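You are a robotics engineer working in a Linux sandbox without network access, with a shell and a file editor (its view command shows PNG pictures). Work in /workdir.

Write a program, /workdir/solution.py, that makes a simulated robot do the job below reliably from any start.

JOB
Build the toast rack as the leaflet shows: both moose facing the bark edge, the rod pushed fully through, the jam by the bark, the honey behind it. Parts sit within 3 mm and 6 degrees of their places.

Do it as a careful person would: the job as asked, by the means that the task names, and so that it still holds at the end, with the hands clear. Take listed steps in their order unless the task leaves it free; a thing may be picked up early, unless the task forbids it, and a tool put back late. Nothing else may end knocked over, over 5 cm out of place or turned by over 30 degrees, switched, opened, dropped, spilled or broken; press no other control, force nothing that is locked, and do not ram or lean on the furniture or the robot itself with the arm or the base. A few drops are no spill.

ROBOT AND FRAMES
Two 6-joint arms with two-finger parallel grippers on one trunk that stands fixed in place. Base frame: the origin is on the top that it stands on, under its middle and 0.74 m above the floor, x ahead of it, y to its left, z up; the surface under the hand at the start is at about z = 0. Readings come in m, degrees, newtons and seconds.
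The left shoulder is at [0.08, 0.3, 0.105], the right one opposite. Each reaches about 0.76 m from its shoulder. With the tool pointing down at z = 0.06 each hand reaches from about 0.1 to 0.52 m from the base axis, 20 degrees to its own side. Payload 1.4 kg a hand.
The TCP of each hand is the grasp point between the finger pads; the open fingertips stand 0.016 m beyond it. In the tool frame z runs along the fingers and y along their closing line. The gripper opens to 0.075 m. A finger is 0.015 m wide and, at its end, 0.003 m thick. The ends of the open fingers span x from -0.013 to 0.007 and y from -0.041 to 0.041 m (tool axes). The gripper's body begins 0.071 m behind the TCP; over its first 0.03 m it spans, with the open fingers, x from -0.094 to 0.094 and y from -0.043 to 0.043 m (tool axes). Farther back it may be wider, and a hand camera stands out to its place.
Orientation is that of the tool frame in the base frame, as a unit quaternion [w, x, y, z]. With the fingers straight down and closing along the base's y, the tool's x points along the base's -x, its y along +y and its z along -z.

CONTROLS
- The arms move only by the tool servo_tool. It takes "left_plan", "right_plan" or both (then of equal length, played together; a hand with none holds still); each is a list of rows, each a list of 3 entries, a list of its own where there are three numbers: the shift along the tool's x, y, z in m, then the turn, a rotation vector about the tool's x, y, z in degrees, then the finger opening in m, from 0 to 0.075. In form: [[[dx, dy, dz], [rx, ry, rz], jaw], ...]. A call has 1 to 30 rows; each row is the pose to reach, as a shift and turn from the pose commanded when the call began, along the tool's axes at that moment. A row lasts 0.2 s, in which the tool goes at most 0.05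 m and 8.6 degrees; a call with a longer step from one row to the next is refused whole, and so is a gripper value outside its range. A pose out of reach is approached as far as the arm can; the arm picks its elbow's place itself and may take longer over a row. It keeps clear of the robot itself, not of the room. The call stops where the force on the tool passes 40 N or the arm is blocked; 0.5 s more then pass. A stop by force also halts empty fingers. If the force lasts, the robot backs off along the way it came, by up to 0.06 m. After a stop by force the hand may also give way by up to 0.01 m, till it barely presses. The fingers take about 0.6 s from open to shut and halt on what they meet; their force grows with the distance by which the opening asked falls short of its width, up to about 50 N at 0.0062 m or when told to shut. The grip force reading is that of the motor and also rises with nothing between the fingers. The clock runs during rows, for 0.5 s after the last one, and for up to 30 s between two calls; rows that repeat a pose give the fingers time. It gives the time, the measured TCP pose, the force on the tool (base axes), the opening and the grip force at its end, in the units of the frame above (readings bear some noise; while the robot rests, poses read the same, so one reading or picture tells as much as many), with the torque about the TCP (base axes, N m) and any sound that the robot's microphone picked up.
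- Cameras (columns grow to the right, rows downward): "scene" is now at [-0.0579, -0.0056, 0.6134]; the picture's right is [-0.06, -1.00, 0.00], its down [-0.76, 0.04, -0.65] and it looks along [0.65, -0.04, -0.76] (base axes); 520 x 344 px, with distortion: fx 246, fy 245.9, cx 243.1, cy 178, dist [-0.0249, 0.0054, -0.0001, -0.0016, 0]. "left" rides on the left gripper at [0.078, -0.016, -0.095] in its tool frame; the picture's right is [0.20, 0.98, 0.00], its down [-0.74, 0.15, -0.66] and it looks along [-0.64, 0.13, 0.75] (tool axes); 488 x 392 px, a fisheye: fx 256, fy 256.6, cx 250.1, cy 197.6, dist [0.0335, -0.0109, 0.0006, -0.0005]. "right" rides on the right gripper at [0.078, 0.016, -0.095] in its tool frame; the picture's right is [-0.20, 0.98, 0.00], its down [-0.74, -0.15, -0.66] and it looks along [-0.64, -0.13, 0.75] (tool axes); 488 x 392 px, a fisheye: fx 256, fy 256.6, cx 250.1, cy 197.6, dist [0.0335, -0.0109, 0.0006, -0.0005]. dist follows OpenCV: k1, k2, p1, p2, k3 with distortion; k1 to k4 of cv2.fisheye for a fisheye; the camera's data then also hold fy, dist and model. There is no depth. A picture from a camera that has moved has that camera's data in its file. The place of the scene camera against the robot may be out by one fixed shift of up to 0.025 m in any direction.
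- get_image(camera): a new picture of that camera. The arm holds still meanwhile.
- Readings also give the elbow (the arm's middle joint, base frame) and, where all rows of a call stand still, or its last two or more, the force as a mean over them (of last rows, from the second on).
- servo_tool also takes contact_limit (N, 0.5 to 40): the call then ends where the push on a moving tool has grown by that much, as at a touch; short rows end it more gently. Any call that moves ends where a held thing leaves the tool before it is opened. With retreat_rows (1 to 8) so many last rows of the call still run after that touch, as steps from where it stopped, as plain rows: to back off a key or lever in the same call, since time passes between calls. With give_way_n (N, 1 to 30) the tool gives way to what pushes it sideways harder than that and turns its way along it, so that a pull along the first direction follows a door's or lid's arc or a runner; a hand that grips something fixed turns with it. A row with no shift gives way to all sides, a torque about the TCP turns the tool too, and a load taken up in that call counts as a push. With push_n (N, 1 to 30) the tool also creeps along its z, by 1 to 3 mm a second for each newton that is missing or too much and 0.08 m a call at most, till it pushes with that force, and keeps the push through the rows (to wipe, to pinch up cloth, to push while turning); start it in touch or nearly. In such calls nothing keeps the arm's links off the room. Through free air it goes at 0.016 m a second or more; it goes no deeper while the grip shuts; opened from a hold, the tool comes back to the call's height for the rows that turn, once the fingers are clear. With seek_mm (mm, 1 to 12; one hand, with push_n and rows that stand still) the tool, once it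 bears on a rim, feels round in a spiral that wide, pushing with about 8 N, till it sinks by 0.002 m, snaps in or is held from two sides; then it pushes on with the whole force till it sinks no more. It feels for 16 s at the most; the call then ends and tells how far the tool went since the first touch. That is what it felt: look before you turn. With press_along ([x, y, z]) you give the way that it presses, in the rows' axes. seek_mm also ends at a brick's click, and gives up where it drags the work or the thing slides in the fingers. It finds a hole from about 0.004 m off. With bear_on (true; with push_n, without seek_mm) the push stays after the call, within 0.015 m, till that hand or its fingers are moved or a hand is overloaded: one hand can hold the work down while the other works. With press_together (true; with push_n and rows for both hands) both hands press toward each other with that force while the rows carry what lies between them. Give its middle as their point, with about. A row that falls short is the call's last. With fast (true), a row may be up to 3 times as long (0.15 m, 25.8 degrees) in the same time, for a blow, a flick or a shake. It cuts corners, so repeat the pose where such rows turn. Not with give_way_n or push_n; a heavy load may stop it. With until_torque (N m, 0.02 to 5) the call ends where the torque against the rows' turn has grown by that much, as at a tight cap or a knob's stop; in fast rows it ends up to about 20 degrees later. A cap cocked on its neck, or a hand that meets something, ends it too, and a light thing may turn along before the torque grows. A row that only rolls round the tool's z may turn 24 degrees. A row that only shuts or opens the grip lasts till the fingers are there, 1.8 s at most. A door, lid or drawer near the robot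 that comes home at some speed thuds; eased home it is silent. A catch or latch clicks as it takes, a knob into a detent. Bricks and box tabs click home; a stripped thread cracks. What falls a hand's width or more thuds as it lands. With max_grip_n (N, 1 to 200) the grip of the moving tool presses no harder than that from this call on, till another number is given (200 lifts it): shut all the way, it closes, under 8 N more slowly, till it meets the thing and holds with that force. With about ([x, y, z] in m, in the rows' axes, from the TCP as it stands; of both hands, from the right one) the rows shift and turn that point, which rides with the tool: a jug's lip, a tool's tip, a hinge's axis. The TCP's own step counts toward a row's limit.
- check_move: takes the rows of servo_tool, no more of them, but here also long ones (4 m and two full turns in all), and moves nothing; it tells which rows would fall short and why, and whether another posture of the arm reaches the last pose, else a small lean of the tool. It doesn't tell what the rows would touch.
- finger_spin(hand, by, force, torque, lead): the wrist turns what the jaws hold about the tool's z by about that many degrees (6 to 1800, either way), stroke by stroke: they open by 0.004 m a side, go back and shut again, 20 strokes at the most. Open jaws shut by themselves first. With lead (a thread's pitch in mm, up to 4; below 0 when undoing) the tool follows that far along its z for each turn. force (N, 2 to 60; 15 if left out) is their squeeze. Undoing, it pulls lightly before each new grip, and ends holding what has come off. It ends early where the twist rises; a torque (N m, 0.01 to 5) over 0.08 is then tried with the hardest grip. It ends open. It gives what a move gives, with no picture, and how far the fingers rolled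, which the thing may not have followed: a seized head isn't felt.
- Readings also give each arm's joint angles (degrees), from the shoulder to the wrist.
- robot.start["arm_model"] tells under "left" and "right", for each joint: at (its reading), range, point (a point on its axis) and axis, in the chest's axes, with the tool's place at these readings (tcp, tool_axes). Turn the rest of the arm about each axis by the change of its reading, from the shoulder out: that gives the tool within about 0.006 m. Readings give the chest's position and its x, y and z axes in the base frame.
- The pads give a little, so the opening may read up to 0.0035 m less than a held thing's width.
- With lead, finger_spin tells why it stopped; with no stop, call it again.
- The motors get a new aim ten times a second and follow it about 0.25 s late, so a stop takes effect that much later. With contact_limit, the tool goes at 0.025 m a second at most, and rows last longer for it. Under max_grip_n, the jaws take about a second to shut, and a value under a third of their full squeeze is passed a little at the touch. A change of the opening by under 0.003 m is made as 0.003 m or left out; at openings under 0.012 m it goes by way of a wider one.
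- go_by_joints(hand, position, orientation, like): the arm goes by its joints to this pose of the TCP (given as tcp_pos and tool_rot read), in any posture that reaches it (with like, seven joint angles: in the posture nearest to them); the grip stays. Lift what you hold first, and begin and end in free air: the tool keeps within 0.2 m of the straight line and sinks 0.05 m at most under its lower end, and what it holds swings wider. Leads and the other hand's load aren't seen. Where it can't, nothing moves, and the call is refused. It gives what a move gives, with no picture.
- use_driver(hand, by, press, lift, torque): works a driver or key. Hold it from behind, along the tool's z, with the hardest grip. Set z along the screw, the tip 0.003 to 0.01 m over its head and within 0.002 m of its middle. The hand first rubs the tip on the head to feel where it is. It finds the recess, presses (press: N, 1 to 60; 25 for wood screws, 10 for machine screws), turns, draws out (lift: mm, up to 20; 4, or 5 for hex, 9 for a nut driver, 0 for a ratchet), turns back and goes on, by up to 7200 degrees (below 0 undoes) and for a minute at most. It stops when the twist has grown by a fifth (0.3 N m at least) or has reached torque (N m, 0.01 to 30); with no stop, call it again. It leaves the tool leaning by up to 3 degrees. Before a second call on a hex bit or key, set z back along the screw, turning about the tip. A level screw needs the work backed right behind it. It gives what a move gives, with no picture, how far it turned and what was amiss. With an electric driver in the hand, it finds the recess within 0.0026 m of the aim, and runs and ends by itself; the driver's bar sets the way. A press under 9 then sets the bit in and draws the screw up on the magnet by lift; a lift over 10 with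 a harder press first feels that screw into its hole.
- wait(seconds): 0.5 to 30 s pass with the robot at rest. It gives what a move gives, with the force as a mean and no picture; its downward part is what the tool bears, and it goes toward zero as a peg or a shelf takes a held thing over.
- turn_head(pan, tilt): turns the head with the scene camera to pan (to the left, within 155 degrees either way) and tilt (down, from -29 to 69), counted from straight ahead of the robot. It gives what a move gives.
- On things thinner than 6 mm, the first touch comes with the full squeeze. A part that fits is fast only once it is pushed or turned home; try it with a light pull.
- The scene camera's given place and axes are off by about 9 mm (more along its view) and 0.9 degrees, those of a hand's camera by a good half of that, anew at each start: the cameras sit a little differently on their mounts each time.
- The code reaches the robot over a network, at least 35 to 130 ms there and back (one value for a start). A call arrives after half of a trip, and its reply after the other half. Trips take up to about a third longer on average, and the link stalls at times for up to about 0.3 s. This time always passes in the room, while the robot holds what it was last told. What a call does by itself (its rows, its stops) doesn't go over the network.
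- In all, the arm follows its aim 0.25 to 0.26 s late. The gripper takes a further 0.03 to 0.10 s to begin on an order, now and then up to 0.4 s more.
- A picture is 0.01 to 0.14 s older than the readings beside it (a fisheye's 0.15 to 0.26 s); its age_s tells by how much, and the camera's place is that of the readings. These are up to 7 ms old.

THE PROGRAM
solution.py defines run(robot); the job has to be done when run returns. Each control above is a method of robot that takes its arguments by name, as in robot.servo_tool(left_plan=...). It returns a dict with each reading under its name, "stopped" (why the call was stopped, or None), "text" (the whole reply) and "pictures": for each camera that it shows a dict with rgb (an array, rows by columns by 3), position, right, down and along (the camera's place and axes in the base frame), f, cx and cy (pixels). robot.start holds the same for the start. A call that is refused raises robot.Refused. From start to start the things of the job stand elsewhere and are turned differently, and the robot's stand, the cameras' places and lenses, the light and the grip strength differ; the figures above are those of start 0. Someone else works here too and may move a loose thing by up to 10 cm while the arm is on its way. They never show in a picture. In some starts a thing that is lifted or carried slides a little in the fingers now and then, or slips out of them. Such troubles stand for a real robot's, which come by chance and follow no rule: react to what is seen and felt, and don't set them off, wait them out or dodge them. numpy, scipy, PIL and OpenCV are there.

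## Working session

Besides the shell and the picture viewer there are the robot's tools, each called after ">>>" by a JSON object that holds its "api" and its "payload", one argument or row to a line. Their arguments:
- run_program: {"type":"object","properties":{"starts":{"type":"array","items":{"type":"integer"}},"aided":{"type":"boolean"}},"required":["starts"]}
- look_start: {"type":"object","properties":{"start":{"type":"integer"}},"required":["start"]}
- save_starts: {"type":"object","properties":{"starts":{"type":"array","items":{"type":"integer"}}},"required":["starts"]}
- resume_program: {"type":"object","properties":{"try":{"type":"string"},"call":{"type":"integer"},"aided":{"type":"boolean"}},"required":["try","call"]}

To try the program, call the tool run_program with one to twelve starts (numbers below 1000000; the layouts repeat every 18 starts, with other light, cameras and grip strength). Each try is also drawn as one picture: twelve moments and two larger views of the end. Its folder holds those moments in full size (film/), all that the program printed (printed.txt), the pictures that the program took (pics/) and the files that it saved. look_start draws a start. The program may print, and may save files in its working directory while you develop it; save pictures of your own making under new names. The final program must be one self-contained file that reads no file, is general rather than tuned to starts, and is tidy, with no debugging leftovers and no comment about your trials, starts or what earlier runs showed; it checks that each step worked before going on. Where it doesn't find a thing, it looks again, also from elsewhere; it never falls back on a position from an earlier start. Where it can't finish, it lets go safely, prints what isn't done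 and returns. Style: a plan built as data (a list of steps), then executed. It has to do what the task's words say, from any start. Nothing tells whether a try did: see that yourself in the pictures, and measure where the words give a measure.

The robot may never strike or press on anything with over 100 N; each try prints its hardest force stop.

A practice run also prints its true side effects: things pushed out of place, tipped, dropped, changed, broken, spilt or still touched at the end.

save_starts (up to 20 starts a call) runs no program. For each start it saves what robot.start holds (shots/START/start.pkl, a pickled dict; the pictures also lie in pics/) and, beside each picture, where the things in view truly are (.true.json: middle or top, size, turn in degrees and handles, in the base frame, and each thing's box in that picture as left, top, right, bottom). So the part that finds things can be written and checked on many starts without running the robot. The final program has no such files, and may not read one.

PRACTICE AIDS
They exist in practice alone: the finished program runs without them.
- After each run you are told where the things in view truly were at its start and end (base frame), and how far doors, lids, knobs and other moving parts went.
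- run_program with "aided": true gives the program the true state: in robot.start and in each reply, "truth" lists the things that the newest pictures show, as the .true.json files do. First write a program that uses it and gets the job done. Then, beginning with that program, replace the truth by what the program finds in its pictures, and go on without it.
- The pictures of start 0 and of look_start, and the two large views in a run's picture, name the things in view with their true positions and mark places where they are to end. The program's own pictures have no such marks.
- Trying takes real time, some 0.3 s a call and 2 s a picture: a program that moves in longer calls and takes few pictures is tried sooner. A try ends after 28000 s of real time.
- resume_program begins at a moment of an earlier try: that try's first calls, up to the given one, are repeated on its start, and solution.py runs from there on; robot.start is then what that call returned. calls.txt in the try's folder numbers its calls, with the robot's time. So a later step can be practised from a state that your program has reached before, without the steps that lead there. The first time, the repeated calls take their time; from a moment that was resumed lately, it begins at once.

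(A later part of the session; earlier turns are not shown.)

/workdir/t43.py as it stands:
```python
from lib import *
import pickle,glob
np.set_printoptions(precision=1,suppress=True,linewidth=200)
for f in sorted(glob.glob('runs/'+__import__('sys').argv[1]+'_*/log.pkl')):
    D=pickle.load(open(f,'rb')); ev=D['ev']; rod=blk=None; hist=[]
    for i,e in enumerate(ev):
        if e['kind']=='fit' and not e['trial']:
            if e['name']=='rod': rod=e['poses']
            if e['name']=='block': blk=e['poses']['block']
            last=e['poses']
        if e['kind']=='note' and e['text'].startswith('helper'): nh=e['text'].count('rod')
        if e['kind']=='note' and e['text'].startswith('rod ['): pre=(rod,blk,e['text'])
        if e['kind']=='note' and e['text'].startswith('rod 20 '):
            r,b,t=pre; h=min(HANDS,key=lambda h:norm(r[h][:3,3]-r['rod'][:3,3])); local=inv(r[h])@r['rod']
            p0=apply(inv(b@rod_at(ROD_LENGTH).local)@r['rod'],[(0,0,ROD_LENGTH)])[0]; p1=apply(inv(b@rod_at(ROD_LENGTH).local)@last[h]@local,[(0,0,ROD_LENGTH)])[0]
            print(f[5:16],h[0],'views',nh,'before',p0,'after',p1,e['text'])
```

```bash
cd /workdir && ls && cat build.sh && wc -l src/*.py && cat judge.py | head -80
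```

```text
blk0.pkl
blockfit.py
build.sh
cal0.py
calfit0.py
calfit1.py
calfit2.py
calg.py
calls.py
cols.py
cpl.py
e0.py
e1.py
e2.py
e3.py
e4.py
e40.py
e41.py
e42.py
e43.py
e44.py
e45.py
e46.py
e47.py
e48.py
e5.py
explib.py
fake.py
falls0.pkl
falls1.pkl
feas.py
final_v1.py
fing.pkl
fing.py
flats.pkl
gam.py
hard.pkl
held.pkl
held.py
heldjars.pkl
jars.pkl
jartest.py
judge.py
kin.py
lag.py
lag2.py
lib.py
lo.py
looses.pkl
moved.py
pics
r10.pkl
r10b.pkl
ra.pkl
rb.pkl
rect.py
rect2.py
refit.py
replay.py
replay2.py
rest.pkl
rods.pkl
runs
settle.out
settle.py
shapefit.py
sheet.py
shots
show.py
solution.py
src
src_old
start0
t1.py
t10.out
t10.py
t10a.txt
t10b.out
t10b.txt
t10c.out
t10d.out
t10e.out
t10f.out
t11.py
t12.py
t13.py
t14.py
t15.py
t16.py
t17.py
t18.py
t19.py
t2.py
t20.py
t21.py
t22.py
t23.py
t24.py
t25.py
t26.py
t27.py
t28.py
t29.py
t3.py
t30.py
t31.py
t32.py
t33.py
t34.py
t35.py
t35a.txt
t35b.txt
t36.py
t37.py
t38.py
t39.py
t4.py
t40.py
t41.py
t42.py
t43.py
t44.py
t5.py
t6.py
t7.py
t8.py
t8a.base
t8a.new
t8a.out
t8a.txt
t8b.base
t8b.new
t8b.out
t8b.txt
t9.py
tones.py
unused.py
up.py
v
vis.py
x0.py
x1.py
x2.py
x3.py
x4.py
x5.py
x6.py
#!/bin/bash
# usage: build.sh [dev [xN.py [checkpoint]]|final]   -> lib.py (all modules) and solution.py
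cd /workdir
cat src/[a-y]_*.py > lib.py
if [ "$1" = dev ]; then cat lib.py src/z_dev.py $2 > solution.py
  if [ -n "$3" ]; then python -c "
import base64,zlib,sys;print('import base64 as _b\n_CP=_z.decompress(_b.b64decode(%r))'%base64.b64encode(zlib.compress(open('$3','rb').read())))" >> solution.py; fi
elif [ "$1" = final ]; then grep -v '^ *note(' lib.py > solution.py; fi
   318 src/a_kit.py
   110 src/b_arm.py
   159 src/c_see.py
   170 src/d_belief.py
   207 src/e_find.py
   253 src/f_move.py
   317 src/g_look.py
   303 src/h_hold.py
   211 src/i_grips.py
   176 src/j_build.py
    46 src/k_run.py
    97 src/z_dev.py
  2367 total
import numpy as np,sys
# start: block(x,y,yaw); panels (x,y,z,yaw)*7; rod; jam; honey  (mm, from the reported end truth)
D={
80:"347 22 -93|350 65 73 -3,343 -65 66 177,345 -39 76 177,346 -13 86 177,347 13 76 -3,349 38 66 -3,341 -91 73 -3|346 -19 44|324 121 45|383 117 45",
81:"339 203 -97|326 91 73 -7,343 219 66 -7,340 194 76 -7,336 168 86 173,333 142 76 -7,330 116 66 -7,346 245 73 -7|336 162 44|324 304 45|381 296 45",
82:"343 8 -72|331 48 73 18,371 -75 66 -162,363 -50 76 -162,355 -25 86 -162,347 0 76 18,339 24 66 18,379 -99 73 18|357 -31 44|286 92 45|341 110 45",
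83:"315 115 -90|315 2 73 0,316 132 66 0,316 106 76 0,316 80 86 180,316 54 76 0,315 28 66 180,317 157 73 -1|316 74 44|287 212 45|346 213 45",
84:"336 46 -94|340 88 73 -4,331 -41 66 176,333 -15 76 176,335 11 86 -4,337 37 76 176,339 63 66 176,329 -67 73 -4|334 5 44|315 145 45|373 141 45",
85:"331 13 -64|314 52 73 26,370 -65 66 -154,359 -41 76 -155,348 -18 86 -154,336 6 76 26,325 29 66 26,381 -88 73 26|350 -23 44|263 88 45|315 114 45",
86:"338 9 -88|338 52 73 2,343 -78 66 -178,342 -52 76 -178,341 -26 86 -178,340 0 76 2,339 25 66 2,343 -104 73 2|341 -32 44|307 105 45|365 108 45",
87:"306 121 -87|312 8 73 3,306 137 66 2,310 59 76 -177,309 85 86 -177,308 111 76 -177,311 33 66 -177,306 163 73 3|309 79 44|273 217 45|332 219 45",
88:"338 9 -84|335 51 73 6,348 -78 66 -174,345 -52 76 -174,343 -26 86 6,340 0 76 6,338 25 66 5,350 -104 73 6|343 -32 44|301 102 45|359 109 45",
89:"303 13 -92|306 56 73 -2,302 -74 66 178,303 -48 76 178,303 -22 86 178,304 4 76 178,305 30 66 -2,301 -100 73 -2|303 -28 44|278 112 45|337 110 45",
90:"340 -2 -85|337 40 73 5,348 -89 66 -175,346 -63 76 -175,344 -38 86 5,342 -12 76 5,340 14 66 5,350 -115 73 5|344 -43 44|303 92 45|362 98 45",
91:"275 168 -97|262 56 73 -7,279 185 66 -7,269 107 76 -7,272 133 86 173,276 159 76 173,266 82 66 173,281 211 73 -7|271 127 44|259 268 45|317 261 45",
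}
for s,t in D.items():
    b,p,r,j,h=t.split('|'); f=lambda x:np.array(x.split(),float); b=f(b); a=np.radians(b[2]+90); R=np.array([[np.cos(a),np.sin(a)],[-np.sin(a),np.cos(a)]])
    loc=lambda v:np.r_[R@(v[:2]-b[:2]),v[2]]
    P=sorted((f(x) for x in p.split(',')),key=lambda v:-loc(v)[1])
    want=np.array([(1,42.5-26*k,z) for k,z in enumerate((73,66,76,86,76,66,73))])
    e=np.linalg.norm(np.array([loc(v) for v in P])-want,axis=1).max()
    print(s,'panel err %.1f'%e,'moose yaw',[P[k][3]-b[2]-90 for k in (0,6)],'rod',loc(f(r)).round(1),'jam',loc(f(j)).round(1),'honey',loc(f(h)).round(1))
```

```bash
cd /workdir && python show.py 038_start94 notes 300 430 | head -80; python t43.py 038 | head -60
```

```text
309 # second opinion True 2 [-1.6  0.1  0.5  0.  -0.   0.1]
313 # way in ['block', 'first moose']
316 # hover 0 0 [ 0.2  0.   0.6 -0.1 -0.3 -0.1]
317 # STOP 6 (left hand): the force on the tool changed by as much as w []
317 # down 1.47 [-1.6, 1.8, -1.8]
317 # height 12.53
328 # second opinion True 2 [-1.4 -0.1  0.7 -0.  -0.1 -0.2]
332 # way in ['block', 'first moose']
335 # hover -1 0 [0.4 0.8 0.4 0.1 0.5 0.3]
338 # hover -1 0 [-0.2  0.2  0.6 -0.   0.  -0.2]
339 # down 3.16 [-0.3, 0.5, 0.4]
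340 # upright [ 2.3  0.7 -0.3 -0.2 -1.1  0.4] [-2.3, 2.7, 3.1]
340 # height -0.34
344 # placed first moose ['first moose'] [ 0.5 -0.1 -0.5 -0.1  0.5  0.1]
347 # take rod 0.99 right [ -0.   -5.8 -12.6] [0.  1.  0.3] 18.0 block
352 # before ['rod']
355 # at ['rod'] [-1.1  1.7  0.6  0.2 -0.  -0.2]
358 # at ['rod'] [-0.8  0.1  0.7  0.1 -0.1 -0.2]
359 # shut 17.4
373 # helper ['block', 'first moose', 'rod', 'block', 'first moose', 'rod', 'block', 'first moose', 'rod']
376 # rod [-3.4  1.9 -0.2 -0.4 -0.4  0.4]
379 # rod [-1.   2.6 -0.6 -0.8 -0.2  0. ]
382 # rod [ 1.2  1.4 -0.7 -0.4  0.1  0.1]
385 # rod [ 0.9 -1.4 -0.1  0.3  0.2 -0.1]
389 # rod 20 3.35 [-1.1, -6.5, 0.5]
401 # Setback at 'thread the rod through the panels': the rod caught on a panel
427 # helper ['block', 'rod', 'block', 'first moose', 'rod', 'block', 'first moose', 'rod']
430 # rod [ 0.8 -1.6  0.9  0.2 -0.2 -0.1]
038_start11 r views 2 before [ 0.4 -1.3 -5.3] after [ 0.  -0.5 18.1] rod 20 18.16 [-0.6, -0.5, -1.3]
038_start11 r views 2 before [ 0.1 -0.2 -5. ] after [ 0.5  0.2 18.5] rod 20 18.48 [-0.7, -1.2, -1.4]
038_start11 r views 3 before [ 0.1  0.7 -7.6] after [-0.2 -0.5 18.3] rod 20 18.33 [-0.6, -0.5, -1.1]
038_start11 r views 3 before [-0.6  0.7 -5.3] after [-2.2  0.1 18.7] rod 20 18.72 [-0.6, -0.6, -0.6]
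038_start92 r views 3 before [-0.4  0.2 -5. ] after [ 0.8  0.4 19.1] rod 20 19.11 [-0.6, -0.9, -1.1]
038_start93 r views 3 before [-0.3  0.1 -5.4] after [ 0.6 -0.1 19.4] rod 20 19.44 [-0.3, -0.3, -1.0]
038_start94 r views 3 before [ 0.9 -1.4 -6.1] after [ 0.6 12.6  2.9] rod 20 3.35 [-1.1, -6.5, 0.5]
038_start94 r views 3 before [ 0.2  1.1 -6. ] after [ 0.4  0.2 17.9] rod 20 17.82 [0.0, -1.4, -0.9]
038_start95 r views 3 before [ 0.3  0.1 -6.1] after [-0.4  0.8 19.4] rod 20 19.45 [-2.1, -1.3, -0.9]
038_start96 r views 3 before [-0.3 -1.1 -5.9] after [ 0.9  2.4 19.8] rod 20 19.78 [-0.3, -1.3, -0.2]
038_start97 r views 3 before [-0.8  0.7 -5. ] after [-0.4 -0.1 18.3] rod 20 18.28 [-0.5, -0.6, -1.2]
038_start98 r views 2 before [ 0.3 -0.5 -5.2] after [-1.3  1.  19.5] rod 20 19.45 [1.5, 0.3, -0.7]
038_start99 r views 3 before [ 0.1  0.6 -6. ] after [-0.4  1.1 19.9] rod 20 19.88 [0.6, -0.4, -0.5]
```

```bash
cd /workdir && cat src/j_build.py src/k_run.py; python show.py 038_start94 notes 400 480
```

```text
# ---------------------------------------------------------------- building

class Builder(Planner):
    """Does the steps of the leaflet; a step that is done already is passed over."""

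    def standing_in(self, slot):
        return [name for name, shape in PARTS.items() if shape is LINE_UP[slot] and self.stands(name, Place("block", SLOTS[slot]))]

    def fit_panel(self, slot):
        """Sets a panel into a slot, counted from the wells; of two alike it takes the one in hand, a fallen one, or the farther one."""
        if self.standing_in(slot):
            return
        goals, fitted = [Place("block", SLOTS[slot])], sum(map(self.standing_in, range(len(SLOTS))), [])
        loose = [name for name, shape in PARTS.items() if shape is LINE_UP[slot] and name not in fitted]
        loose.sort(key=lambda name: (self.belief.things[name].parent in PACKING, -norm(self.offset(name, Place("block", SLOTS[3]))[:3])))
        name, grip = next(filter(self.holder, loose), None), None
        if not name:
            options = [(name, *self.choose_grip(name, goals)) for name in loose]
            name, merit, grip = max(options, key=lambda option: min(option[1], 0.35) + (option[1] > 0 and not self.belief.things[option[0]].parent))
            grip = grip if merit > 0 else None
        grip = self.fetch(name, goals, grip)
        self.insert(grip.hand, grip.place)

    def fit_jar(self, name):
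        if not self.stands(name, well_of(name)):
            grip = self.fetch(name, [well_of(name)])
            self.insert(grip.hand, grip.place)

    def rod_depth(self):
        return self.offset("rod", rod_at(0))[2]

    def rod_in_holes(self):
        """Tells whether the rod lies in the line of the holes, with its point past the first."""
        ends = apply(inv(self.pose_at(ROD_HOME)) @ self.belief.pose("rod"), [(0, 0, 0), (0, 0, ROD_LENGTH)])
        return self.rod_depth() > 0 and norm(ends[:, :2], axis=1).max() < 5

    def thread_rod(self):
        """Takes the rod by its knob and feeds it through the holes until the panels carry it."""
        if self.rod_in_holes() and not self.holder("rod"):
            return
        belief, grip = self.belief, self.fetch("rod", [rod_at(-15), rod_at(115)])
        hand, other, roll = grip.hand, other_hand(grip.hand), inv(rod_at(-15).local) @ grip.place.local
        aim = lambda depth: self.pose_at(rod_at(depth)) @ roll
        tool = lambda depth: self.carrying(hand, aim(depth))
        ends = self.standing_in(len(SLOTS) - 1) + self.standing_in(0)
        rack = ["block", ends[0]]
        for insist in (True, False):
            self.make_way(hand)
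            self.travel(hand, self.way_out(hand, tool(-25)))
            self.doubt_hold(hand, 2)
            self.look(hand, "rod")
            self.slide(hand, tool(-20), speed=40)
            target, yaw = aim(ROD_LENGTH - 40)[:3, 3], yaw_of(belief.pose("block"))
            self.stroke, seen = self.arms[hand].joints(np.array([tool(-5)])), []
            for slant in ((5, 30), (32, 48), (65, 85)):
                for _ in self.views(other, target, 1, distance=(180, 330), slant=slant, heading=(yaw - 55, yaw + 30)):
                    seen += self.look(other, *rack, "rod")
            self.stroke = []
            note("helper", seen)
            if not insist or "rod" in seen and set(rack) & set(seen):
                break
            self.expect("block")
            self.check_hold(hand)
        for _ in range(4):
            self.slide(hand, tool(-6), speed=20, contact_limit=10)
            self.look(other, *rack, "rod")
            miss = to_twist(inv(aim(ROD_LENGTH - 6)) @ belief.pose("rod") @ shift(z=ROD_LENGTH))
            note("rod", miss * (1, 1, 1, 57.3, 57.3, 57.3))
            if within(miss, (1.2, 1.2, 4), (0.8, 0.8, 10)):
                break
        for depth in (20, 50, 82, 115):
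            self.make_way(hand)
            self.slide(hand, tool(depth), speed=20, contact_limit=10)
            self.look(hand, "block")
            note("rod", depth, self.rod_depth(), self.reply[hand + "_ft_force"])
            shoved = aim(0)[:3, 2] @ self.reply[hand + "_ft_force"] < -3.5 and not all(map(self.confirm, ends))
            if shoved or self.rod_depth() < depth - 6:
                self.missing.update(self.standing_in(len(SLOTS) - 1 - int(np.clip(round(self.rod_depth() / PITCH), 0, 4))))
                self.missing.update(["block", *ends] * shoved)
                self.make_way(hand)
                self.slide(hand, tool(-20), speed=30)
                self.doubt_hold(hand, 3)
                belief.loosen("block", 2 * JOLT)
                raise Trouble("the rod caught on a panel")
        self.make_way(hand)
        belief.put("rod", "block", rod_at(self.rod_depth()).local, spread((0.7, 0.7, 2), (0.7, 0.7, 0.1)))
        self.release(hand)
        seen = self.look(hand, "rod")
        note("left", seen, self.offset("rod", ROD_HOME) * (1, 1, 1, 57.3, 57.3, 57.3))
        if not seen:
            self.locate("rod")
        if not self.rod_in_holes():
            raise Trouble("the rod missed the holes")

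    def push_rod(self):
        """Pushes the knob home with shut fingers, and measures from the side what is left."""
        belief, tips, extra = self.belief, hand_balls("left", 0), 6.0
        side, lean = combinations((0, 90, 180, 270), range(5, 55, 5))
        poses = turn("y", 90 - lean) @ turn("z", side) @ shift(z=-12)
        points = apply(poses, tips[tips[:, 3] == 0, :3])
        lead = np.where(norm(points[..., :2], axis=-1) < 9, points[..., 2], -99).max(1)
        pushes = Grips(shift(z=-KNOB_LENGTH - lead - 8) @ poses, 1 - np.abs(lean - 30) / 200, 0.0, 0.0)
        for _ in range(4):
            if self.rod_depth() > ROD_LENGTH - 1.6:
                return
            merits = self.rate("rod", [self.pose_at(rod_at(depth)) for depth in (self.rod_depth(), ROD_LENGTH + 8)], pushes, 0.0) * pushes.likes
            if merits.max() <= 0:
                raise Trouble("no hand reaches the knob")
            which, roll, number = best_of(merits)
            hand, tool = HANDS[which], lambda depth: self.pose_at(rod_at(depth)) @ AROUND[roll] @ pushes.poses[number]
            self.make_way(hand)
            self.travel(hand, self.way_out(hand, tool(self.rod_depth()), 0.0), 0.0)
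            self.look(hand, "block", "rod")
            self.slide(hand, tool(self.rod_depth()), speed=40)
            self.look(hand, "block")
            self.slide(hand, tool(self.rod_depth() + 4), tool(ROD_LENGTH + 8 + extra), speed=20, contact_limit=10)
            note("push", extra, to_twist(inv(tool(ROD_LENGTH + 8)) @ belief.pose(hand))[:3] @ pushes.poses[number, :3, :3].T)
            self.slide(hand, tool(ROD_LENGTH - 8), speed=40)
            self.withdraw(hand)
            belief.loosen("block", JOLT)
            belief.put("rod", "block", ROD_HOME.local, spread((0.7, 0.7, 4), (0.5, 0.5, 0.1)))
            yaw, seen = yaw_of(belief.pose("block")), []
            for _ in self.views(hand, self.pose_at(ROD_HOME)[:3, 3], 2, distance=(130, 260), slant=(20, 70), heading=(yaw, yaw + 45)):
                seen += self.look(hand, "block", "rod")
                note("pushed", seen, self.offset("rod", ROD_HOME) * (1, 1, 1, 57.3, 57.3, 57.3))
            if "rod" not in seen:
                self.expect("rod")
            belief.things["rod"].local = belief.things["rod"].local @ shift(z=min(ROD_LENGTH - self.rod_depth(), 0))
            extra += np.clip(ROD_LENGTH - self.rod_depth() - 0.6, 0, 2.5)
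        if self.rod_depth() < ROD_LENGTH - 2.5:
            raise Trouble("the rod stands out")

    def inspect(self):
        """Looks the finished rack over from several sides."""
        target, seen = self.belief.middle("block") + (0, 0, 40), []
        for name in PARTS:
            self.belief.loosen(name, spread(0.7, (1, 1, 0.5)))
        for hand in HANDS:
            for _ in self.views(hand, target, 2, distance=(200, 340), slant=(25, 65)):
                seen += self.snap(hand, "block", *PARTS)
        note("inspect", {name: seen.count(name) for name in PARTS})
        for name in PARTS:
            if name not in seen and PARTS[name] not in LINE_UP[1:-1]:
                self.expect(name)
        if not (all(map(self.standing_in, range(len(SLOTS)))) and all(self.stands(name, well_of(name)) for name in JARS)
                and self.stands("rod", ROD_HOME)):
            raise Trouble("a part is off its place")

    def clear_hands(self):
        for hand in HANDS:
            if not self.parked[hand]:
                self.withdraw(hand)
                self.stand_by(hand)

    def recover(self, trouble):
        """Draws both hands out of any tight spot after a step has failed, and gives up a grip that led nowhere."""
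        self.stroke = []
        for hand in self.calibrated:
            with suppress(NoWay):
                self.withdraw(hand)
        if self.grip and isinstance(trouble, NoWay):
            self.grip = self.grip._replace(place=None)
            for hand in (*HANDS, HANDS[0]):
                with suppress(NoWay):
                    self.stand_by(hand)

    def give_up(self):
        """Sets down whatever is held and takes the hands away."""
        for hand in HANDS * 3:
            with suppress(Trouble, self.robot.Refused):
                if self.held[hand]:
                    self.put_down(hand)
        with suppress(Trouble, self.robot.Refused):
            self.clear_hands()


# ---------------------------------------------------------------- the plan

Step = namedtuple("Step", "words action arguments")

PLAN = [
    Step("find the block", Builder.prepare, ()),
    Step("find the parts", Builder.find_parts, ()),
    Step("set a moose into slot 1, facing the bark", Builder.fit_panel, (0,)),
    Step("set a small fir into slot 2", Builder.fit_panel, (1,)),
    Step("set a small fir into slot 6", Builder.fit_panel, (5,)),
    Step("set a medium fir into slot 3", Builder.fit_panel, (2,)),
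    Step("set a medium fir into slot 5", Builder.fit_panel, (4,)),
    Step("set the tall fir into slot 4", Builder.fit_panel, (3,)),
    Step("set a moose into slot 7, facing the bark", Builder.fit_panel, (6,)),
    Step("thread the rod through the panels", Builder.thread_rod, ()),
    Step("push the rod home", Builder.push_rod, ()),
    Step("set the jam into the well by the bark", Builder.fit_jar, ("jam",)),
    Step("set the honey into the well behind it", Builder.fit_jar, ("honey",)),
    Step("look the rack over", Builder.inspect, ()),
    Step("take the hands away", Builder.clear_hands, ()),
]

# The work is given up after so many setbacks in all, or of one kind.
SETBACKS, REPEATS = 18, 6


def run(robot):
    """Works through the plan, and through it again after each setback."""
    builder, reached, setback, counts = Builder(robot), 0, None, Counter()
    while sum(counts.values()) < SETBACKS and counts[str(setback)] < REPEATS:
        try:
            if setback:
                builder.recover(setback)
            for number, step in enumerate(PLAN):
                reached = number if number > 1 or reached < 2 else reached
                step.action(builder, *step.arguments)
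            print("The toast rack is built.")
            return
        except (Trouble, robot.Refused, LookupError, ValueError) as trouble:
            setback = trouble
            counts[str(trouble)] += 1
            print(f"Setback at '{PLAN[reached].words}': {trouble}")
    builder.give_up()
    print("Not done:", "; ".join(step.words for step in PLAN[reached:]))
401 # Setback at 'thread the rod through the panels': the rod caught on a panel
427 # helper ['block', 'rod', 'block', 'first moose', 'rod', 'block', 'first moose', 'rod']
430 # rod [ 0.8 -1.6  0.9  0.2 -0.2 -0.1]
433 # rod [-3.1  0.1  0.1  0.3 -0.3  0.3]
436 # rod [ 1.3 -1.1  0.6  0.3  0.1 -0.1]
439 # rod [ 0.2  1.1 -0.  -0.2  0.1 -0.3]
443 # rod 20 17.82 [0.0, -1.4, -0.9]
446 # rod 50 49.98 [0.2, -0.1, -0.6]
449 # rod 82 81.91 [1.3, 0.4, 0.5]
452 # rod 115 114.2 [-1.4, -1.2, -1.9]
456 # left ['rod'] [ -0.9   0.6 -62.2   0.2   0.4  -0. ]
464 # push 6.0 [1.2 1.3 5. ]
469 # pushed ['rod'] [-0.7  0.6 -0.8  0.1  0.1 -0. ]
472 # pushed ['rod', 'block', 'rod'] [ 0.2  1.5  0.2 -0.3 -0.2 -0. ]
472 # take jam 0.8 left [ 0.  0. 20.] [ 0.  0. -1.] 42.6 block
477 # before ['jam']
480 # at ['jam'] [ 0.8 -0.2 -0.5  0.2  0.1  0.1]
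```

```bash
cd /workdir && cat src/g_look.py src/h_hold.py
```

```text
# ---------------------------------------------------------------- looking

def yaw_of(pose):
    return np.degrees(np.arctan2(pose[1, 0], pose[0, 0]))


class Looker(Motion):
    """Chooses viewpoints and takes pictures."""

    def __init__(self, robot):
        super().__init__(robot)
        self.album = deque(maxlen=20)

    def rest(self):
        """Lets the arms settle after a move."""
        if self.moved:
            self.read(self.robot.wait(seconds=0.5))
            self.moved = False

    def snap(self, hand, *names, least=0.5):
        """Takes a picture from where the hand is; gives those of the named things that fit in it."""
        self.rest()
        if not self.missing:
            self.album.clear()
        self.album.append(self.picture(hand))
        return [name for name in names if self.belief.observe(self.album[-1], name, least)]

    def landmarks(self):
        """The block and what stands in its holes or in those of a board."""
        return [name for name, thing in self.belief.things.items() if name not in self.missing
                and (name == "block" or thing.parent in ("block", *PACKING) and thing.shape is not ROD)]

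    def look(self, hand, *names):
        """Refreshes the places of the named things and of all that stands near; gives those of the named that were seen."""
        eye = self.belief.pose(hand + " camera")[:3, 3]
        near = [name for name in self.landmarks() if name not in names and norm(self.belief.pose(name)[:3, 3] - eye) < 300]
        seen = self.snap(hand, *names)
        for name in near:
            self.belief.observe(self.album[-1], name, 0.75)
        return seen

    def view(self, hand, target, distance=(170, 380), slant=(10, 55), heading=(-180, 180), unlike=()):
        """Takes the camera to where it sees a point in the free part of its picture, unlike the given pictures."""
        arm, count = self.arms[hand], 5000
        self.make_way(hand)
        mount = self.belief.things[hand + " camera"].local
        draw = lambda limits: self.rng.uniform(*limits, count)
        headings, lengths = draw(heading), draw(distance)
        sights = shift(*target) @ turn("z", headings) @ turn("y", -draw(slant)) @ turn("z", draw((-40, 40))) @ DOWN
        cameras = sights @ shift(z=-lengths) @ turn("z", 90) @ turn("x", -draw((12, 28))) @ turn("y", draw((-15, 15)))
        tools = cameras @ inv(mount)
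        joints = arm.joints(tools)
        usable = (arm.leeway(joints) > 7) & (np.minimum(tools[:, 2, 3], cameras[:, 2, 3] - 20) > self.floor + 37)
        cameras, joints, lengths = cameras[usable], joints[usable], lengths[usable]
        sight_lines = target + unit(cameras[:, None, :3, 3] - target) * np.arange(45, 160, 5)[:, None]
        costs = lengths / 100 + norm(joints - self.belief.true_joints(hand), axis=1) / 150
        costs += 2 * np.clip(1 - self.belief.distance(sight_lines).min(1) / 15, 0, 1)
        for picture in unlike:
            if picture.hand == hand:
                apart = norm(cameras[:, :3, 3] - (arm.pose(picture.joints[hand]) @ mount)[:3, 3], axis=1)
                costs += 3 * np.exp(-apart / 70) + 3 * np.exp(-norm(joints - picture.joints[hand], axis=1) / 35)
        order = np.argsort(costs)
        groups = (order[k:k + 40] for k in range(0, len(order), 40))
        roomy = (k for group in groups for k in group[self.clearance(hand, joints[group], floor=self.floor, berth=55) > 20][:2])
        for k in islice(roomy, 4):
            with suppress(NoWay):
                self.travel(hand, arm.pose(joints[k]))
                return True
        return False

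    def views(self, hand, target, count, pictures=None, **limits):
        """Goes to one new view of a place after another; what is taken at each is added to the pictures."""
        pictures = [] if pictures is None else pictures
        for _ in range(count):
            if self.view(hand, target, unlike=pictures, **limits):
                yield
                pictures.append(self.album[-1])

    def close_views(self, target, count, **limits):
        """Pictures of a place from several sides, each tied to the block and the panels that it shows."""
        hand, pictures = self.free_hand(target), []
        for _ in self.views(hand, target, count, pictures, **limits):
            self.snap(hand, *self.landmarks(), least=0.75)
        return pictures

    def free_hand(self, point):
        return min(HANDS, key=lambda hand: (bool(self.held[hand]), norm(self.arms[hand].base - point)))

    def rise(self, hand):
        """Lifts a hand straight up above all that may stand on the table."""
        pose = self.belief.pose(hand)
        swing = turn("z", -self.joints[hand][0])
        for lean in (20, 25, 30, 35, 40):
            goal = frame((swing @ turn("y", -lean) @ inv(swing) @ pose)[:3, :3], (*pose[:2, 3], 215))
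            if self.leeway(hand, self.arms[hand].joints(goal)) > 6:
                break
        self.slide(hand, goal, speed=150)

    def from_base(self, hand, swing, out, up, lean):
        """A tool pose in the plane of an arm that is swung toward its own side."""
        return shift(*self.arms[hand].base) @ turn("z", swing if hand == "left" else -swing) @ shift(out, 0, up) @ turn("y", -lean) @ DOWN

    def parking(self, hand):
        return self.from_base(hand, 18, 230, 235, 25)

    def stand_by(self, hand):
        """Takes a hand to its own side, high above the parts."""
        self.travel(hand, self.parking(hand))
        self.parked[hand] = True

    def make_way(self, hand):
        """Takes the other hand out of the way unless it holds something."""
        other = other_hand(hand)
        if not self.parked[other] and not self.held[other]:
            self.stand_by(other)


# ---------------------------------------------------------------- finding

class Finder(Looker):
    """Finds the things of the job, at first and again whenever one is not where it was."""

    def __init__(self, robot):
        super().__init__(robot)
        self.calibrated, self.surveyed = set(), set()

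    def pose_at(self, place):
        return self.belief.pose(place.parent) @ place.local

    def offset(self, name, place):
        """The twist from a place to a thing."""
        return to_twist(inv(self.pose_at(place)) @ self.belief.pose(name))

    def prepare(self):
        """Learns how the cameras sit, and the errors of each arm from its views of the block."""
        for hand in HANDS:
            if hand not in self.calibrated:
                self.rise(hand)
        for hand in HANDS:
            if hand not in self.calibrated:
                self.calibrate_camera(hand)
                self.calibrated.add(hand)
        for hand in HANDS:
            if hand not in self.surveyed:
                self.find_block(hand, moved=False)
                self.surveyed.add(hand)
                self.missing.discard("block")

    def find_parts(self):
        for name in ("block", *PACKING, *PARTS):
            if name in PARTS and self.fence is None:
                self.find_leaflet()
            if name in self.missing:
                self.locate(name)

    def locate(self, name):
        """Makes sure of a thing and tells whether it was where believed; if not, finds it and what it stood on anew."""
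        self.missing.add(name)
        for hand in HANDS:
            if self.held[hand] and not self.parked[hand]:
                self.stand_by(hand)
        there = name in self.belief.things and self.confirm(name)
        if not there:
            parent = name in self.belief.things and self.belief.things[name].parent
            if not parent or self.locate(parent) or not self.confirm(name):
                if name == "block":
                    self.find_block(self.free_hand(self.belief.middle(name)), moved=True)
                elif name in PACKING:
                    self.find_board(name)
                else:
                    self.find_loose(name)
        self.missing.discard(name)
        return there

    def confirm(self, name):
        """Tells whether a thing shows where it is believed to be: for a board anything on it will do, but the block needs a panel too."""
        target, children = self.belief.middle(name), self.belief.children(name)
        hand, witnesses = self.free_hand(target), [child for child in children if name == "block" and child not in self.missing]
        for _ in self.views(hand, target, 3):
            if self.snap(hand, name, *children * (name in PACKING), least=0.65):
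                if not witnesses or any(self.belief.observe(self.album[-1], child, 0.65) for child in witnesses):
                    return True
        return False

    def calibrate_camera(self, hand):
        """Learns how the camera sits on the hand from the fingers, seen against the wall."""
        fits = 0
        for lean, gap in ((70, OPEN), (70, 30), (55, OPEN), (80, 50), (40, OPEN)):
            self.asked[hand] = gap
            self.travel(hand, self.from_base(hand, 0, 300, 290, lean))
            fits += len(self.snap(hand, hand, least=0.7))
            if fits == 2:
                return
        raise Trouble(f"the {hand} camera does not see its fingers")

    def find_block(self, hand, moved):
        """Finds the block with one hand and fits it in several views; unless it has moved, any shift is the arm's error."""
        belief, side, pictures = self.belief, 1 if hand == "left" else -1, []
        for attempt, y in enumerate((100, 0, 200, -120, 50, 150)):
            known = "block" in belief.things
            centre = belief.pose("block")[:3, 3] if known else np.array([310, y * side, BLOCK_HEIGHT])
            if not self.view(hand, centre, distance=(260, 400), unlike=pictures):
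                continue
            self.snap(hand)
            pictures.append(self.album[-1])
            anew = moved or not known or attempt > 1
            yaws = np.arange(-45, 46, 3) if attempt < 4 else np.arange(-180, 180, 3)
            if known and not anew:
                yaws = yaw_of(belief.pose("block")) + np.arange(-12, 13, 3)
            attitudes = [shift(z=BLOCK_HEIGHT + rise) @ turn("z", yaw) for yaw in yaws for rise in (-18, -9, 0, 9, 18)]
            for _, guess in sweep(belief, pictures[-1:], [(BLOCK, np.eye(4))], attitudes, centre, (130, 210) if anew else 75)[:5]:
                trial = belief.copy()
                if anew:
                    trial.put("block", None, shift(z=BLOCK_HEIGHT - guess[2, 3]) @ guess, spread((60, 60, 0.3), (0.1, 0.1, 20)), BLOCK)
                if trial.observe(pictures[-1], "block", 0.7, guess):
                    belief.adopt(trial)
                    for _ in self.views(hand, belief.pose("block")[:3, 3], 4, pictures, distance=(200, 400), slant=(5, 55)):
                        self.snap(hand)
                    self.settle_block(pictures[-4:], (0, PITCH, -PITCH) if anew else (0,))
                    return
        raise Trouble(f"the {hand} camera did not find the block")

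    def settle_block(self, pictures, steps):
        """Fits the block and what stands in it at several steps along its row of slots, which look alike, and keeps the best."""
        trials = []
        for step in steps:
            trial = self.belief.copy()
            trial.things["block"].local = trial.things["block"].local @ shift(y=step)
            trial.loosen("block", spread((0.5, 1, 0), (0, 0, 0.3)))
            names = ["block", *trial.children("block")]
            trials.append((sum(trial.observe(picture, name, 0.65) for picture in pictures for name in names), trial))
        self.belief.adopt(max(trials, key=lambda entry: entry[0])[1])
        self.present()

    def find_board(self, name):
        """Finds a parts board by what stands on it; the moose board usually lies to the left of the block."""
        belief, side, packing = self.belief, 1 if name == "moose board" else -1, PACKING[name]
        if name in belief.things:
            packing = {part: (PARTS[part], belief.things[part].local) for part in belief.children(name)}
        parts = list(packing.values()) or [(BOARD, np.eye(4))]
        for offset in (280, 330, 220, -280):
            centre = belief.pose("block")[:3, 3] + (30, offset * side, 10)
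            hand, pictures = self.free_hand(centre), []
            for _ in self.views(hand, centre, 3, pictures, distance=(250, 360), slant=(35, 62), heading=(-45, 45)):
                self.snap(hand, "block", least=0.65)
            attitudes = [turn("z", yaw) for yaw in np.arange(-30, 31, 2.5)]
            for _, guess in sweep(belief, pictures, parts, attitudes, centre - (40, 0, 0), (110, 120))[:2]:
                trial = belief.copy()
                trial.put(name, None, guess, spread((5, 5, 0.3), (0.1, 0.1, 2.5)), BOARD)
                for part, (shape, local) in packing.items():
                    trial.put(part, name, local, spread(2, 1) if shape is ROD else spread((0.4, 0.4, 0.3), (0.7, 0.2, 0.6)), shape)
                seen = {part for picture in pictures for part in packing or [name] if trial.observe(picture, part)}
                if len(seen) >= max(len(packing) - 1, 1):
                    belief.adopt(trial)
                    self.present()
                    self.missing |= packing.keys() - seen
                    return
        raise Trouble(f"the {name} was not found")

    def find_leaflet(self):
        """Finds the leaflet in the pictures at hand; if it is not in them, the hands stay short of the boards' far edge."""
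        belief, pictures = self.belief, list(self.album)[-12::2]
        self.fence = belief.pose("moose board")[0, 3] + 150, belief.pose("block")[1, 3]
        attitudes = [turn("z", yaw) for yaw in np.arange(-10, 11, 2.5)]
        for _, guess in sweep(belief, pictures, [(LEAFLET, np.eye(4))], attitudes, belief.pose("block")[:3, 3] + (190, -25, 0), 90)[:2]:
            trial = belief.copy()
            trial.put("leaflet", None, guess, spread((6, 6, 0.5), (0.1, 0.3, 2.5)), LEAFLET)
            if sum(trial.observe(picture, "leaflet", 0.4) > 0 for picture in pictures) > 1:
                belief.put("leaflet", None, trial.pose("leaflet"), spread(2, 0.5), LEAFLET)
                self.fence = belief.pose("leaflet")[:2, 3] + (60, 0)
                break
        self.present()

    def find_loose(self, name):
        """Looks for a part by its shape where it was, then by its colour: in the pictures at hand, there, and all around the block."""
        if name in self.belief.things:
            self.lose(name)
            if self.fit_loose(name, self.last_seen[name]):
                return
        middle, tried = self.belief.pose("block")[1, 3], []
        near = [self.last_seen[name] * (1, 1, 0)] * 3 if name in self.last_seen else [None]
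        for place in near + [(x, middle + y, 0) for y in (280, 100, 420, -100, -280) for x in (230, 430)]:
            pictures = self.album if place is None else self.close_views(place, 2, distance=(250, 420))
            spots = [spot for spot in coloured_spots(self.belief, pictures, PARTS[name]) if -430 < spot[1] - middle < 560]
< truncated lines 287-359 >
...ips @ shift(z=-sink)
        joints, balls = arm.joints(tools), hand_balls(hand, gap)
        parked = self.arms[other_hand(hand)].joints(self.parking(other_hand(hand)))
        margins = (np.minimum(self.leeway(hand, joints), self.leeway(hand, arm.joints(shift(z=LIFT) @ tools))) - 2.5) / 10
        usable = np.flatnonzero(margins > 0)
        for some in (usable[k:k + 300] for k in range(0, len(usable), 300)):
            own = PARTS[name].distance(apply(grips[some], balls[:, :3])) - balls[:, 3]
            room = np.minimum(self.clearance(hand, joints[some], gap, but=[name], stances=[parked]), own[:, balls[:, 3] > 0].min(1))
            free = (own.min(1) > 1) & (self.belief.distance(apply(tools[some], between_pads(gap)), [name]).min(1) > 0)
            margins[some] = np.minimum(margins[some], np.where(free, (room - 1.5) / 6, 0))
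        for tool in self.misgrips:
            margins *= 1 - 0.97 * np.exp(-norm(to_twist(inv(tool) @ tools) / spread(15, 25), axis=1) ** 4)
        return np.clip(margins, 0, 1) * (1 - np.abs(tools[:, 2, 1]) / 4 - (1 + tools[:, 2, 2]) / 10)

    def room_at(self, hand, pose):
        """Tells whether a hand has room to bring what it holds to a pose, and to let it go."""
        name = self.held[hand]
        return self.margins(hand, name, pose, inv(self.belief.things[name].local)[None], leaving_gap(self.grip.width))[0] > 0

    def way_out(self, hand, tool, gap=None, room=18.0):
        """The pose, up or back from a tight spot and if need be leaning, at which the hand has room to travel."""
        arm, lengths, best = self.arms[hand], np.arange(0, 130, 5.0), (-np.inf, tool)
        for way, lean in product((UP, unit(UP - tool[:3, 2]), -tool[:3, 2], unit(-tool[:3, 2] * (1, 1, 0.3))), (0, -0.2, 0.2)):
            tools = frame(origin=way * lengths[:, None]) @ tool @ turn("y", lean * lengths)
            joints = arm.joints(tools)
            count = np.cumprod(self.leeway(hand, joints) > 0.5).sum()
            if count:
                rooms = self.clearance(hand, joints[:count], gap)
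                least = np.minimum.accumulate(np.minimum(rooms, 7))
                merits = np.minimum(rooms, room) + least - lengths[:count] / 60 + way[2] - 15 * abs(lean)
                merits[least < min(rooms[0], 4) - 2.5] = -np.inf
                best = max(best, (merits.max(), tools[merits.argmax()]), key=lambda entry: entry[0])
        return best[1]

    def withdraw(self, hand):
        self.slide(hand, self.way_out(hand, self.belief.pose(hand)), speed=50)

    def expect(self, name):
        """Looks for a thing from elsewhere after it did not show, and gives the step up if it has moved."""
        if not self.locate(name):
            raise Trouble(f"the {name} was not where it had been")

    def off_grip(self, name, grip):
        """The twist from a grip on a thing to where its hand is."""
        return to_twist(inv(self.belief.pose(name) @ grip.pose) @ self.belief.pose(grip.hand))

    def reach(self, name, grip, insist):
        """Brings the open fingers around a thing by eye; if it insists on seeing the thing and does not, it backs off."""
        belief, hand, gap = self.belief, grip.hand, grip.gap
        self.make_way(hand)
        self.travel(hand, self.way_out(hand, belief.pose(name) @ grip.pose, gap), gap)
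        seen = self.look(hand, name)
        note("before", seen)
        for _ in range(3):
            if insist and not seen:
                self.withdraw(hand)
                return False
            self.slide(hand, belief.pose(name) @ grip.pose, speed=25, contact_limit=15)
            seen = self.look(hand, name)
            note("at", seen, self.off_grip(name, grip) * (1, 1, 1, 57.3, 57.3, 57.3))
            if (seen or not insist) and within(self.off_grip(name, grip), (3, 1.5, 3), 1.5):
                break
        return True

    def grasp(self, name, grip):
        """Shuts the fingers on a thing, which then rides on the hand; a grip that fails is avoided at the next try."""
        belief, hand = self.belief, grip.hand
        self.misgrips.append(belief.pose(name) @ grip.pose)
        if not self.reach(name, grip, insist=not self.holder(name)):
            self.expect(name)
            self.reach(name, grip, insist=False)
        if norm(self.off_grip(name, grip)[:3]) < 9:
            self.set_gap(hand, 0.0)
        note("shut", self.gap[hand])
        if not grip.width - 5 < self.gap[hand] < grip.width + 3:
            self.set_gap(hand, grip.gap)
            self.missing |= {name} - set(self.held.values())
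            raise Trouble(f"the fingers missed the {name}")
        self.misgrips.clear()
        tool = grip.pose @ from_twist(self.off_grip(name, grip) * (1, 0, 1, 0, 1, 0))
        belief.put(name, hand, inv(tool), spread((0.7, 0.25, 0.7), (0.3, 0.7, 0.3)), about=tool)
        self.held[hand], self.grip = name, grip

    def take(self, name, grip):
        """Grips a thing and lifts it out of its place."""
        axis, loose = self.belief.pose(name)[:3, 2], not self.belief.things[name].parent
        self.grasp(name, grip)
        self.slide(grip.hand, frame(origin=(axis if axis[2] > 0.9 else UP) * LIFT) @ self.belief.pose(grip.hand), speed=25)
        if loose:
            self.withdraw(grip.hand)

    def hand_over(self, name, meeting, grip):
        """Holds a thing out at the given pose of the tool, for the other hand to take."""
        giver = self.holder(name)
        self.make_way(giver)
        self.travel(giver, meeting)
        self.doubt_hold(giver, 3)
        self.look(giver, name)
        self.grasp(name, grip)
        self.release(giver)
        self.stand_by(giver)
        self.check_hold(grip.hand)

    def release(self, hand):
        """Opens the fingers a little and draws the hand away."""
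        self.held[hand] = None
        self.set_gap(hand, leaving_gap(self.gap[hand] + 0.8))
        self.withdraw(hand)

    def doubt_hold(self, hand, scale):
        """Allows that what a hand holds has slid or swung between the fingers."""
        name = self.held[hand]
        self.belief.loosen(name, scale * spread((1.0, 0.1, 1.0), (0.1, 1.5, 0.1)), inv(self.belief.things[name].local))

    def carrying(self, hand, pose):
        """The tool's pose when what it holds is at a pose."""
        return pose @ inv(self.belief.things[self.held[hand]].local)

    def come_over(self, hand, place):
        """Carries what is held to above a place, and looks at both; tells whether it saw what is held."""
        name = self.held[hand]
        for insist in (True, False):
            self.make_way(hand)
            self.travel(hand, self.way_out(hand, self.carrying(hand, self.pose_at(place) @ shift(z=LIFT))))
            self.doubt_hold(hand, 1)
            seen = self.look(hand, place.parent, name)
            note("way in", seen)
            if place.parent in seen or not insist:
                return name in seen
            self.expect(place.parent)

    def insert(self, hand, place):
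        """Lowers what is held into a slot or well, lets it go there, and makes sure that it stands."""
        belief, name = self.belief, self.held[hand]
        unsure = not self.come_over(hand, place)
        for attempt, (tilted, aside) in enumerate(TRIES):
            if unsure:
                self.check_hold(hand)
                self.come_over(hand, place)
            self.lower(hand, place, aside, corner=self.free_corner(hand, place, attempt) if tilted and name not in JARS else 0)
            if name in JARS and SEATED < self.offset(name, place)[2] < WELL_DEPTH + 3:
                self.seek(hand, -UP, 5)
            height = self.offset(name, place)[2]
            note("height", height)
            if height < SEATED:
                break
            self.slide(hand, shift(z=TAB_DEPTH + 10 - min(height, TAB_DEPTH)) @ belief.pose(hand), speed=25)
            belief.loosen(place.parent, JOLT / 2)
            unsure = attempt % 2 == 0 or height < TAB_DEPTH - 1
        else:
            self.grip = self.grip._replace(place=None)
            self.missing.add(place.parent)
            raise Trouble(f"the {name} did not go in")
        belief.put(name, place.parent, place.local, spread((0.5, 0.5, 2), (1.5, 1, 0.7)))
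        self.release(hand)
        seen = self.look(hand, name)
        note("placed", name, seen, self.offset(name, place) * (1, 1, 1, 57.3, 57.3, 57.3))
        if attempt or not seen or not self.stands(name, place):
            belief.put(name, place.parent, place.local, spread((0.5, 0.5, 2), (1.5, 1, 0.7)))
            self.locate(name)
        if not self.stands(name, place):
            raise Trouble(f"the {name} does not stand right")

    def stands(self, name, place):
        """Tells whether a thing is believed to be at a place, at any turn that looks the same; nothing can stand too deep."""
        if name not in self.belief.things or self.holder(name):
            return False
        offsets = to_twist(inv(self.pose_at(place) @ KINDS[PARTS[name]].turns) @ self.belief.pose(name))
        if name != "rod":
            offsets[:, 2] = np.maximum(offsets[:, 2], 0)
        return within(offsets, 3, (5, 5, 5.5)).any()

    def hold_up(self, hand):
        """Raises what a hand holds above all that stands near."""
        self.withdraw(hand)
        pose = self.belief.pose(hand)
        steps = self.rng.uniform((-70, -70, 190 - pose[2, 3], -40), (70, 70, 250 - pose[2, 3], 40), (300, 4))
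        steps = steps[np.argsort(norm(steps * (1, 1, 0, 2), axis=1))]
        self.travel_to_first(hand, shift(*steps[:, :3].T) @ pose @ turn("y", steps[:, 3]))

    def hold_out(self, hand):
        """Brings what a hand holds toward the middle, where the other hand can get all round it."""
        swing, out, up, lean = self.rng.uniform((10, 260, 190, 0), (45, 380, 260, 50), (300, 4)).T
        self.make_way(hand)
        self.travel_to_first(hand, self.from_base(hand, -swing, out, up, lean))

    def travel_to_first(self, hand, tools):
        """Goes to the first of many poses that has room."""
        joints = self.arms[hand].joints(tools)
        roomy = (k for k in np.flatnonzero(self.leeway(hand, joints) > 7) if self.clearance(hand, joints[[k]])[0] > 20)
        for k in islice(roomy, 5):
            with suppress(NoWay):
                return self.travel(hand, tools[k])

    def check_hold(self, hand):
        """Holds a thing up for the other camera to see how it sits in the fingers, and gives the grip up if it no longer serves."""
        belief, name, other = self.belief, self.held[hand], other_hand(hand)
        for present, count in ((self.hold_up, 2), (self.hold_out, 3), (self.hold_out, 3)):
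            present(hand)
            self.look(hand)
            across, pictures = belief.pose(hand)[:3, 1], []
            x, y, _ = across * np.sign(across @ (belief.middle(name) - self.arms[other].base))
            heading = np.degrees(np.arctan2(y, x))
            for _ in self.views(other, belief.middle(name), count, pictures, distance=(170, 320), slant=(45, 90), heading=(heading - 50, heading + 50)):
                self.look(other)
            found = len(pictures) > 1 and self.fit_best(name, pictures, held_guesses(belief, pictures, name))
            note("second opinion", found, len(pictures), to_twist(self.grip.pose @ belief.things[name].local) * (1, 1, 1, 57.3, 57.3, 57.3))
            if found:
                break
        self.make_way(hand)
        if self.grip.place and not within(self.off_grip(name, self.grip), 4, 4) and not self.room_at(hand, self.pose_at(self.grip.place)):
            self.grip = self.grip._replace(place=None)
            raise Trouble(f"the {name} has slid in the fingers")

    def put_down(self, hand, place=None):
        """Lowers what a hand holds onto the table, at a place or else turned any way on a free patch, and opens the fingers."""
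        belief, name = self.belief, self.held[hand]
        lowest = lambda: apply(belief.pose(name), PARTS[name].corners)[:, 2].min()
        self.make_way(hand)
        if place:
            self.travel(hand, self.carrying(hand, shift(z=LIFT) @ self.pose_at(place)))
        else:
            x, y, yaw = self.rng.uniform((120, -280, -180), (420, 400, 180), (2000, 3)).T
            patches = shift(x, y + belief.pose("block")[1, 3], LIFT + 3 - lowest()) @ turn("z", yaw)
            self.travel_to_first(hand, patches @ shift(*-belief.middle(name)[:2]) @ belief.pose(hand))
        self.slide(hand, shift(z=-lowest() - 2) @ belief.pose(hand), speed=25, contact_limit=8)
        belief.put(name, None, belief.pose(name), spread(3, 3))
        self.missing.add(name)
        self.release(hand)

    def free_corner(self, hand, place, attempt):
        """Which corner of a tab to lead with: each in turn, as far as there is room to tilt, and else none."""
        room = lambda corner: self.room_at(hand, self.pose_at(place) @ shift(z=10) @ turn("y", 10 * corner))
        return next((corner for corner in ((1, -1) if attempt % 2 else (-1, 1)) if room(corner)), 0)

    def lower(self, hand, place, aside, corner):
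        """Lines a foot up over its hole and lowers it until it bears: straight, or one corner first and then upright."""
        belief, name = self.belief, self.held[hand]
        foot = shift(corner * TAB_WIDTH / 2, 0, PARTS[name].corners[:, 2].min())
        tolerance = spread((1.0, 1.0, 2.5), (2.5, 2.5, 20)) if name in JARS else spread((1.5 if corner else 0.6, 0.5, 2.5), (1.2, 1.0, 0.7))

        def aim(depth, outward=-4.5, tilt=10.0):
            return self.pose_at(place) @ shift(corner * outward, aside, TAB_DEPTH - depth) @ foot @ turn("y", corner * tilt)

        tool = lambda *where: self.carrying(hand, aim(*where) @ inv(foot))
        miss = lambda depth: to_twist(inv(aim(depth)) @ belief.pose(name) @ foot)
        for _ in range(4):
            free = self.slide(hand, tool(-4), speed=40, contact_limit=20)
            self.look(hand, place.parent)
            note("hover", corner, aside, miss(-4) * (1, 1, 1, 57.3, 57.3, 57.3))
            if norm(miss(-4) / tolerance, np.inf) < 1 or not free and norm(miss(-4)[:3]) > 10:
                break
        if norm(miss(-4) / tolerance, np.inf) > 5:
            return
        self.slide(hand, tool(1), tool(4.5 if corner else TAB_DEPTH + 2), speed=12, contact_limit=8)
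        note("down", -miss(0)[2], self.reply[hand + "_ft_force"])
        if corner and miss(0)[2] < -2:
            self.slide(hand, *(tool(*where) for where in UPRIGHTING), speed=15, contact_limit=14)
            note("upright", self.offset(name, place) * (1, 1, 1, 57.3, 57.3, 57.3), self.reply[hand + "_ft_force"])
        if 2.5 < self.offset(name, place)[2] < TAB_DEPTH - 3:
            self.slide(hand, tool(TAB_DEPTH + 2, 0, 0), speed=12, contact_limit=8)
            note("onward", self.offset(name, place) * (1, 1, 1, 57.3, 57.3, 57.3), self.reply[hand + "_ft_force"])
```

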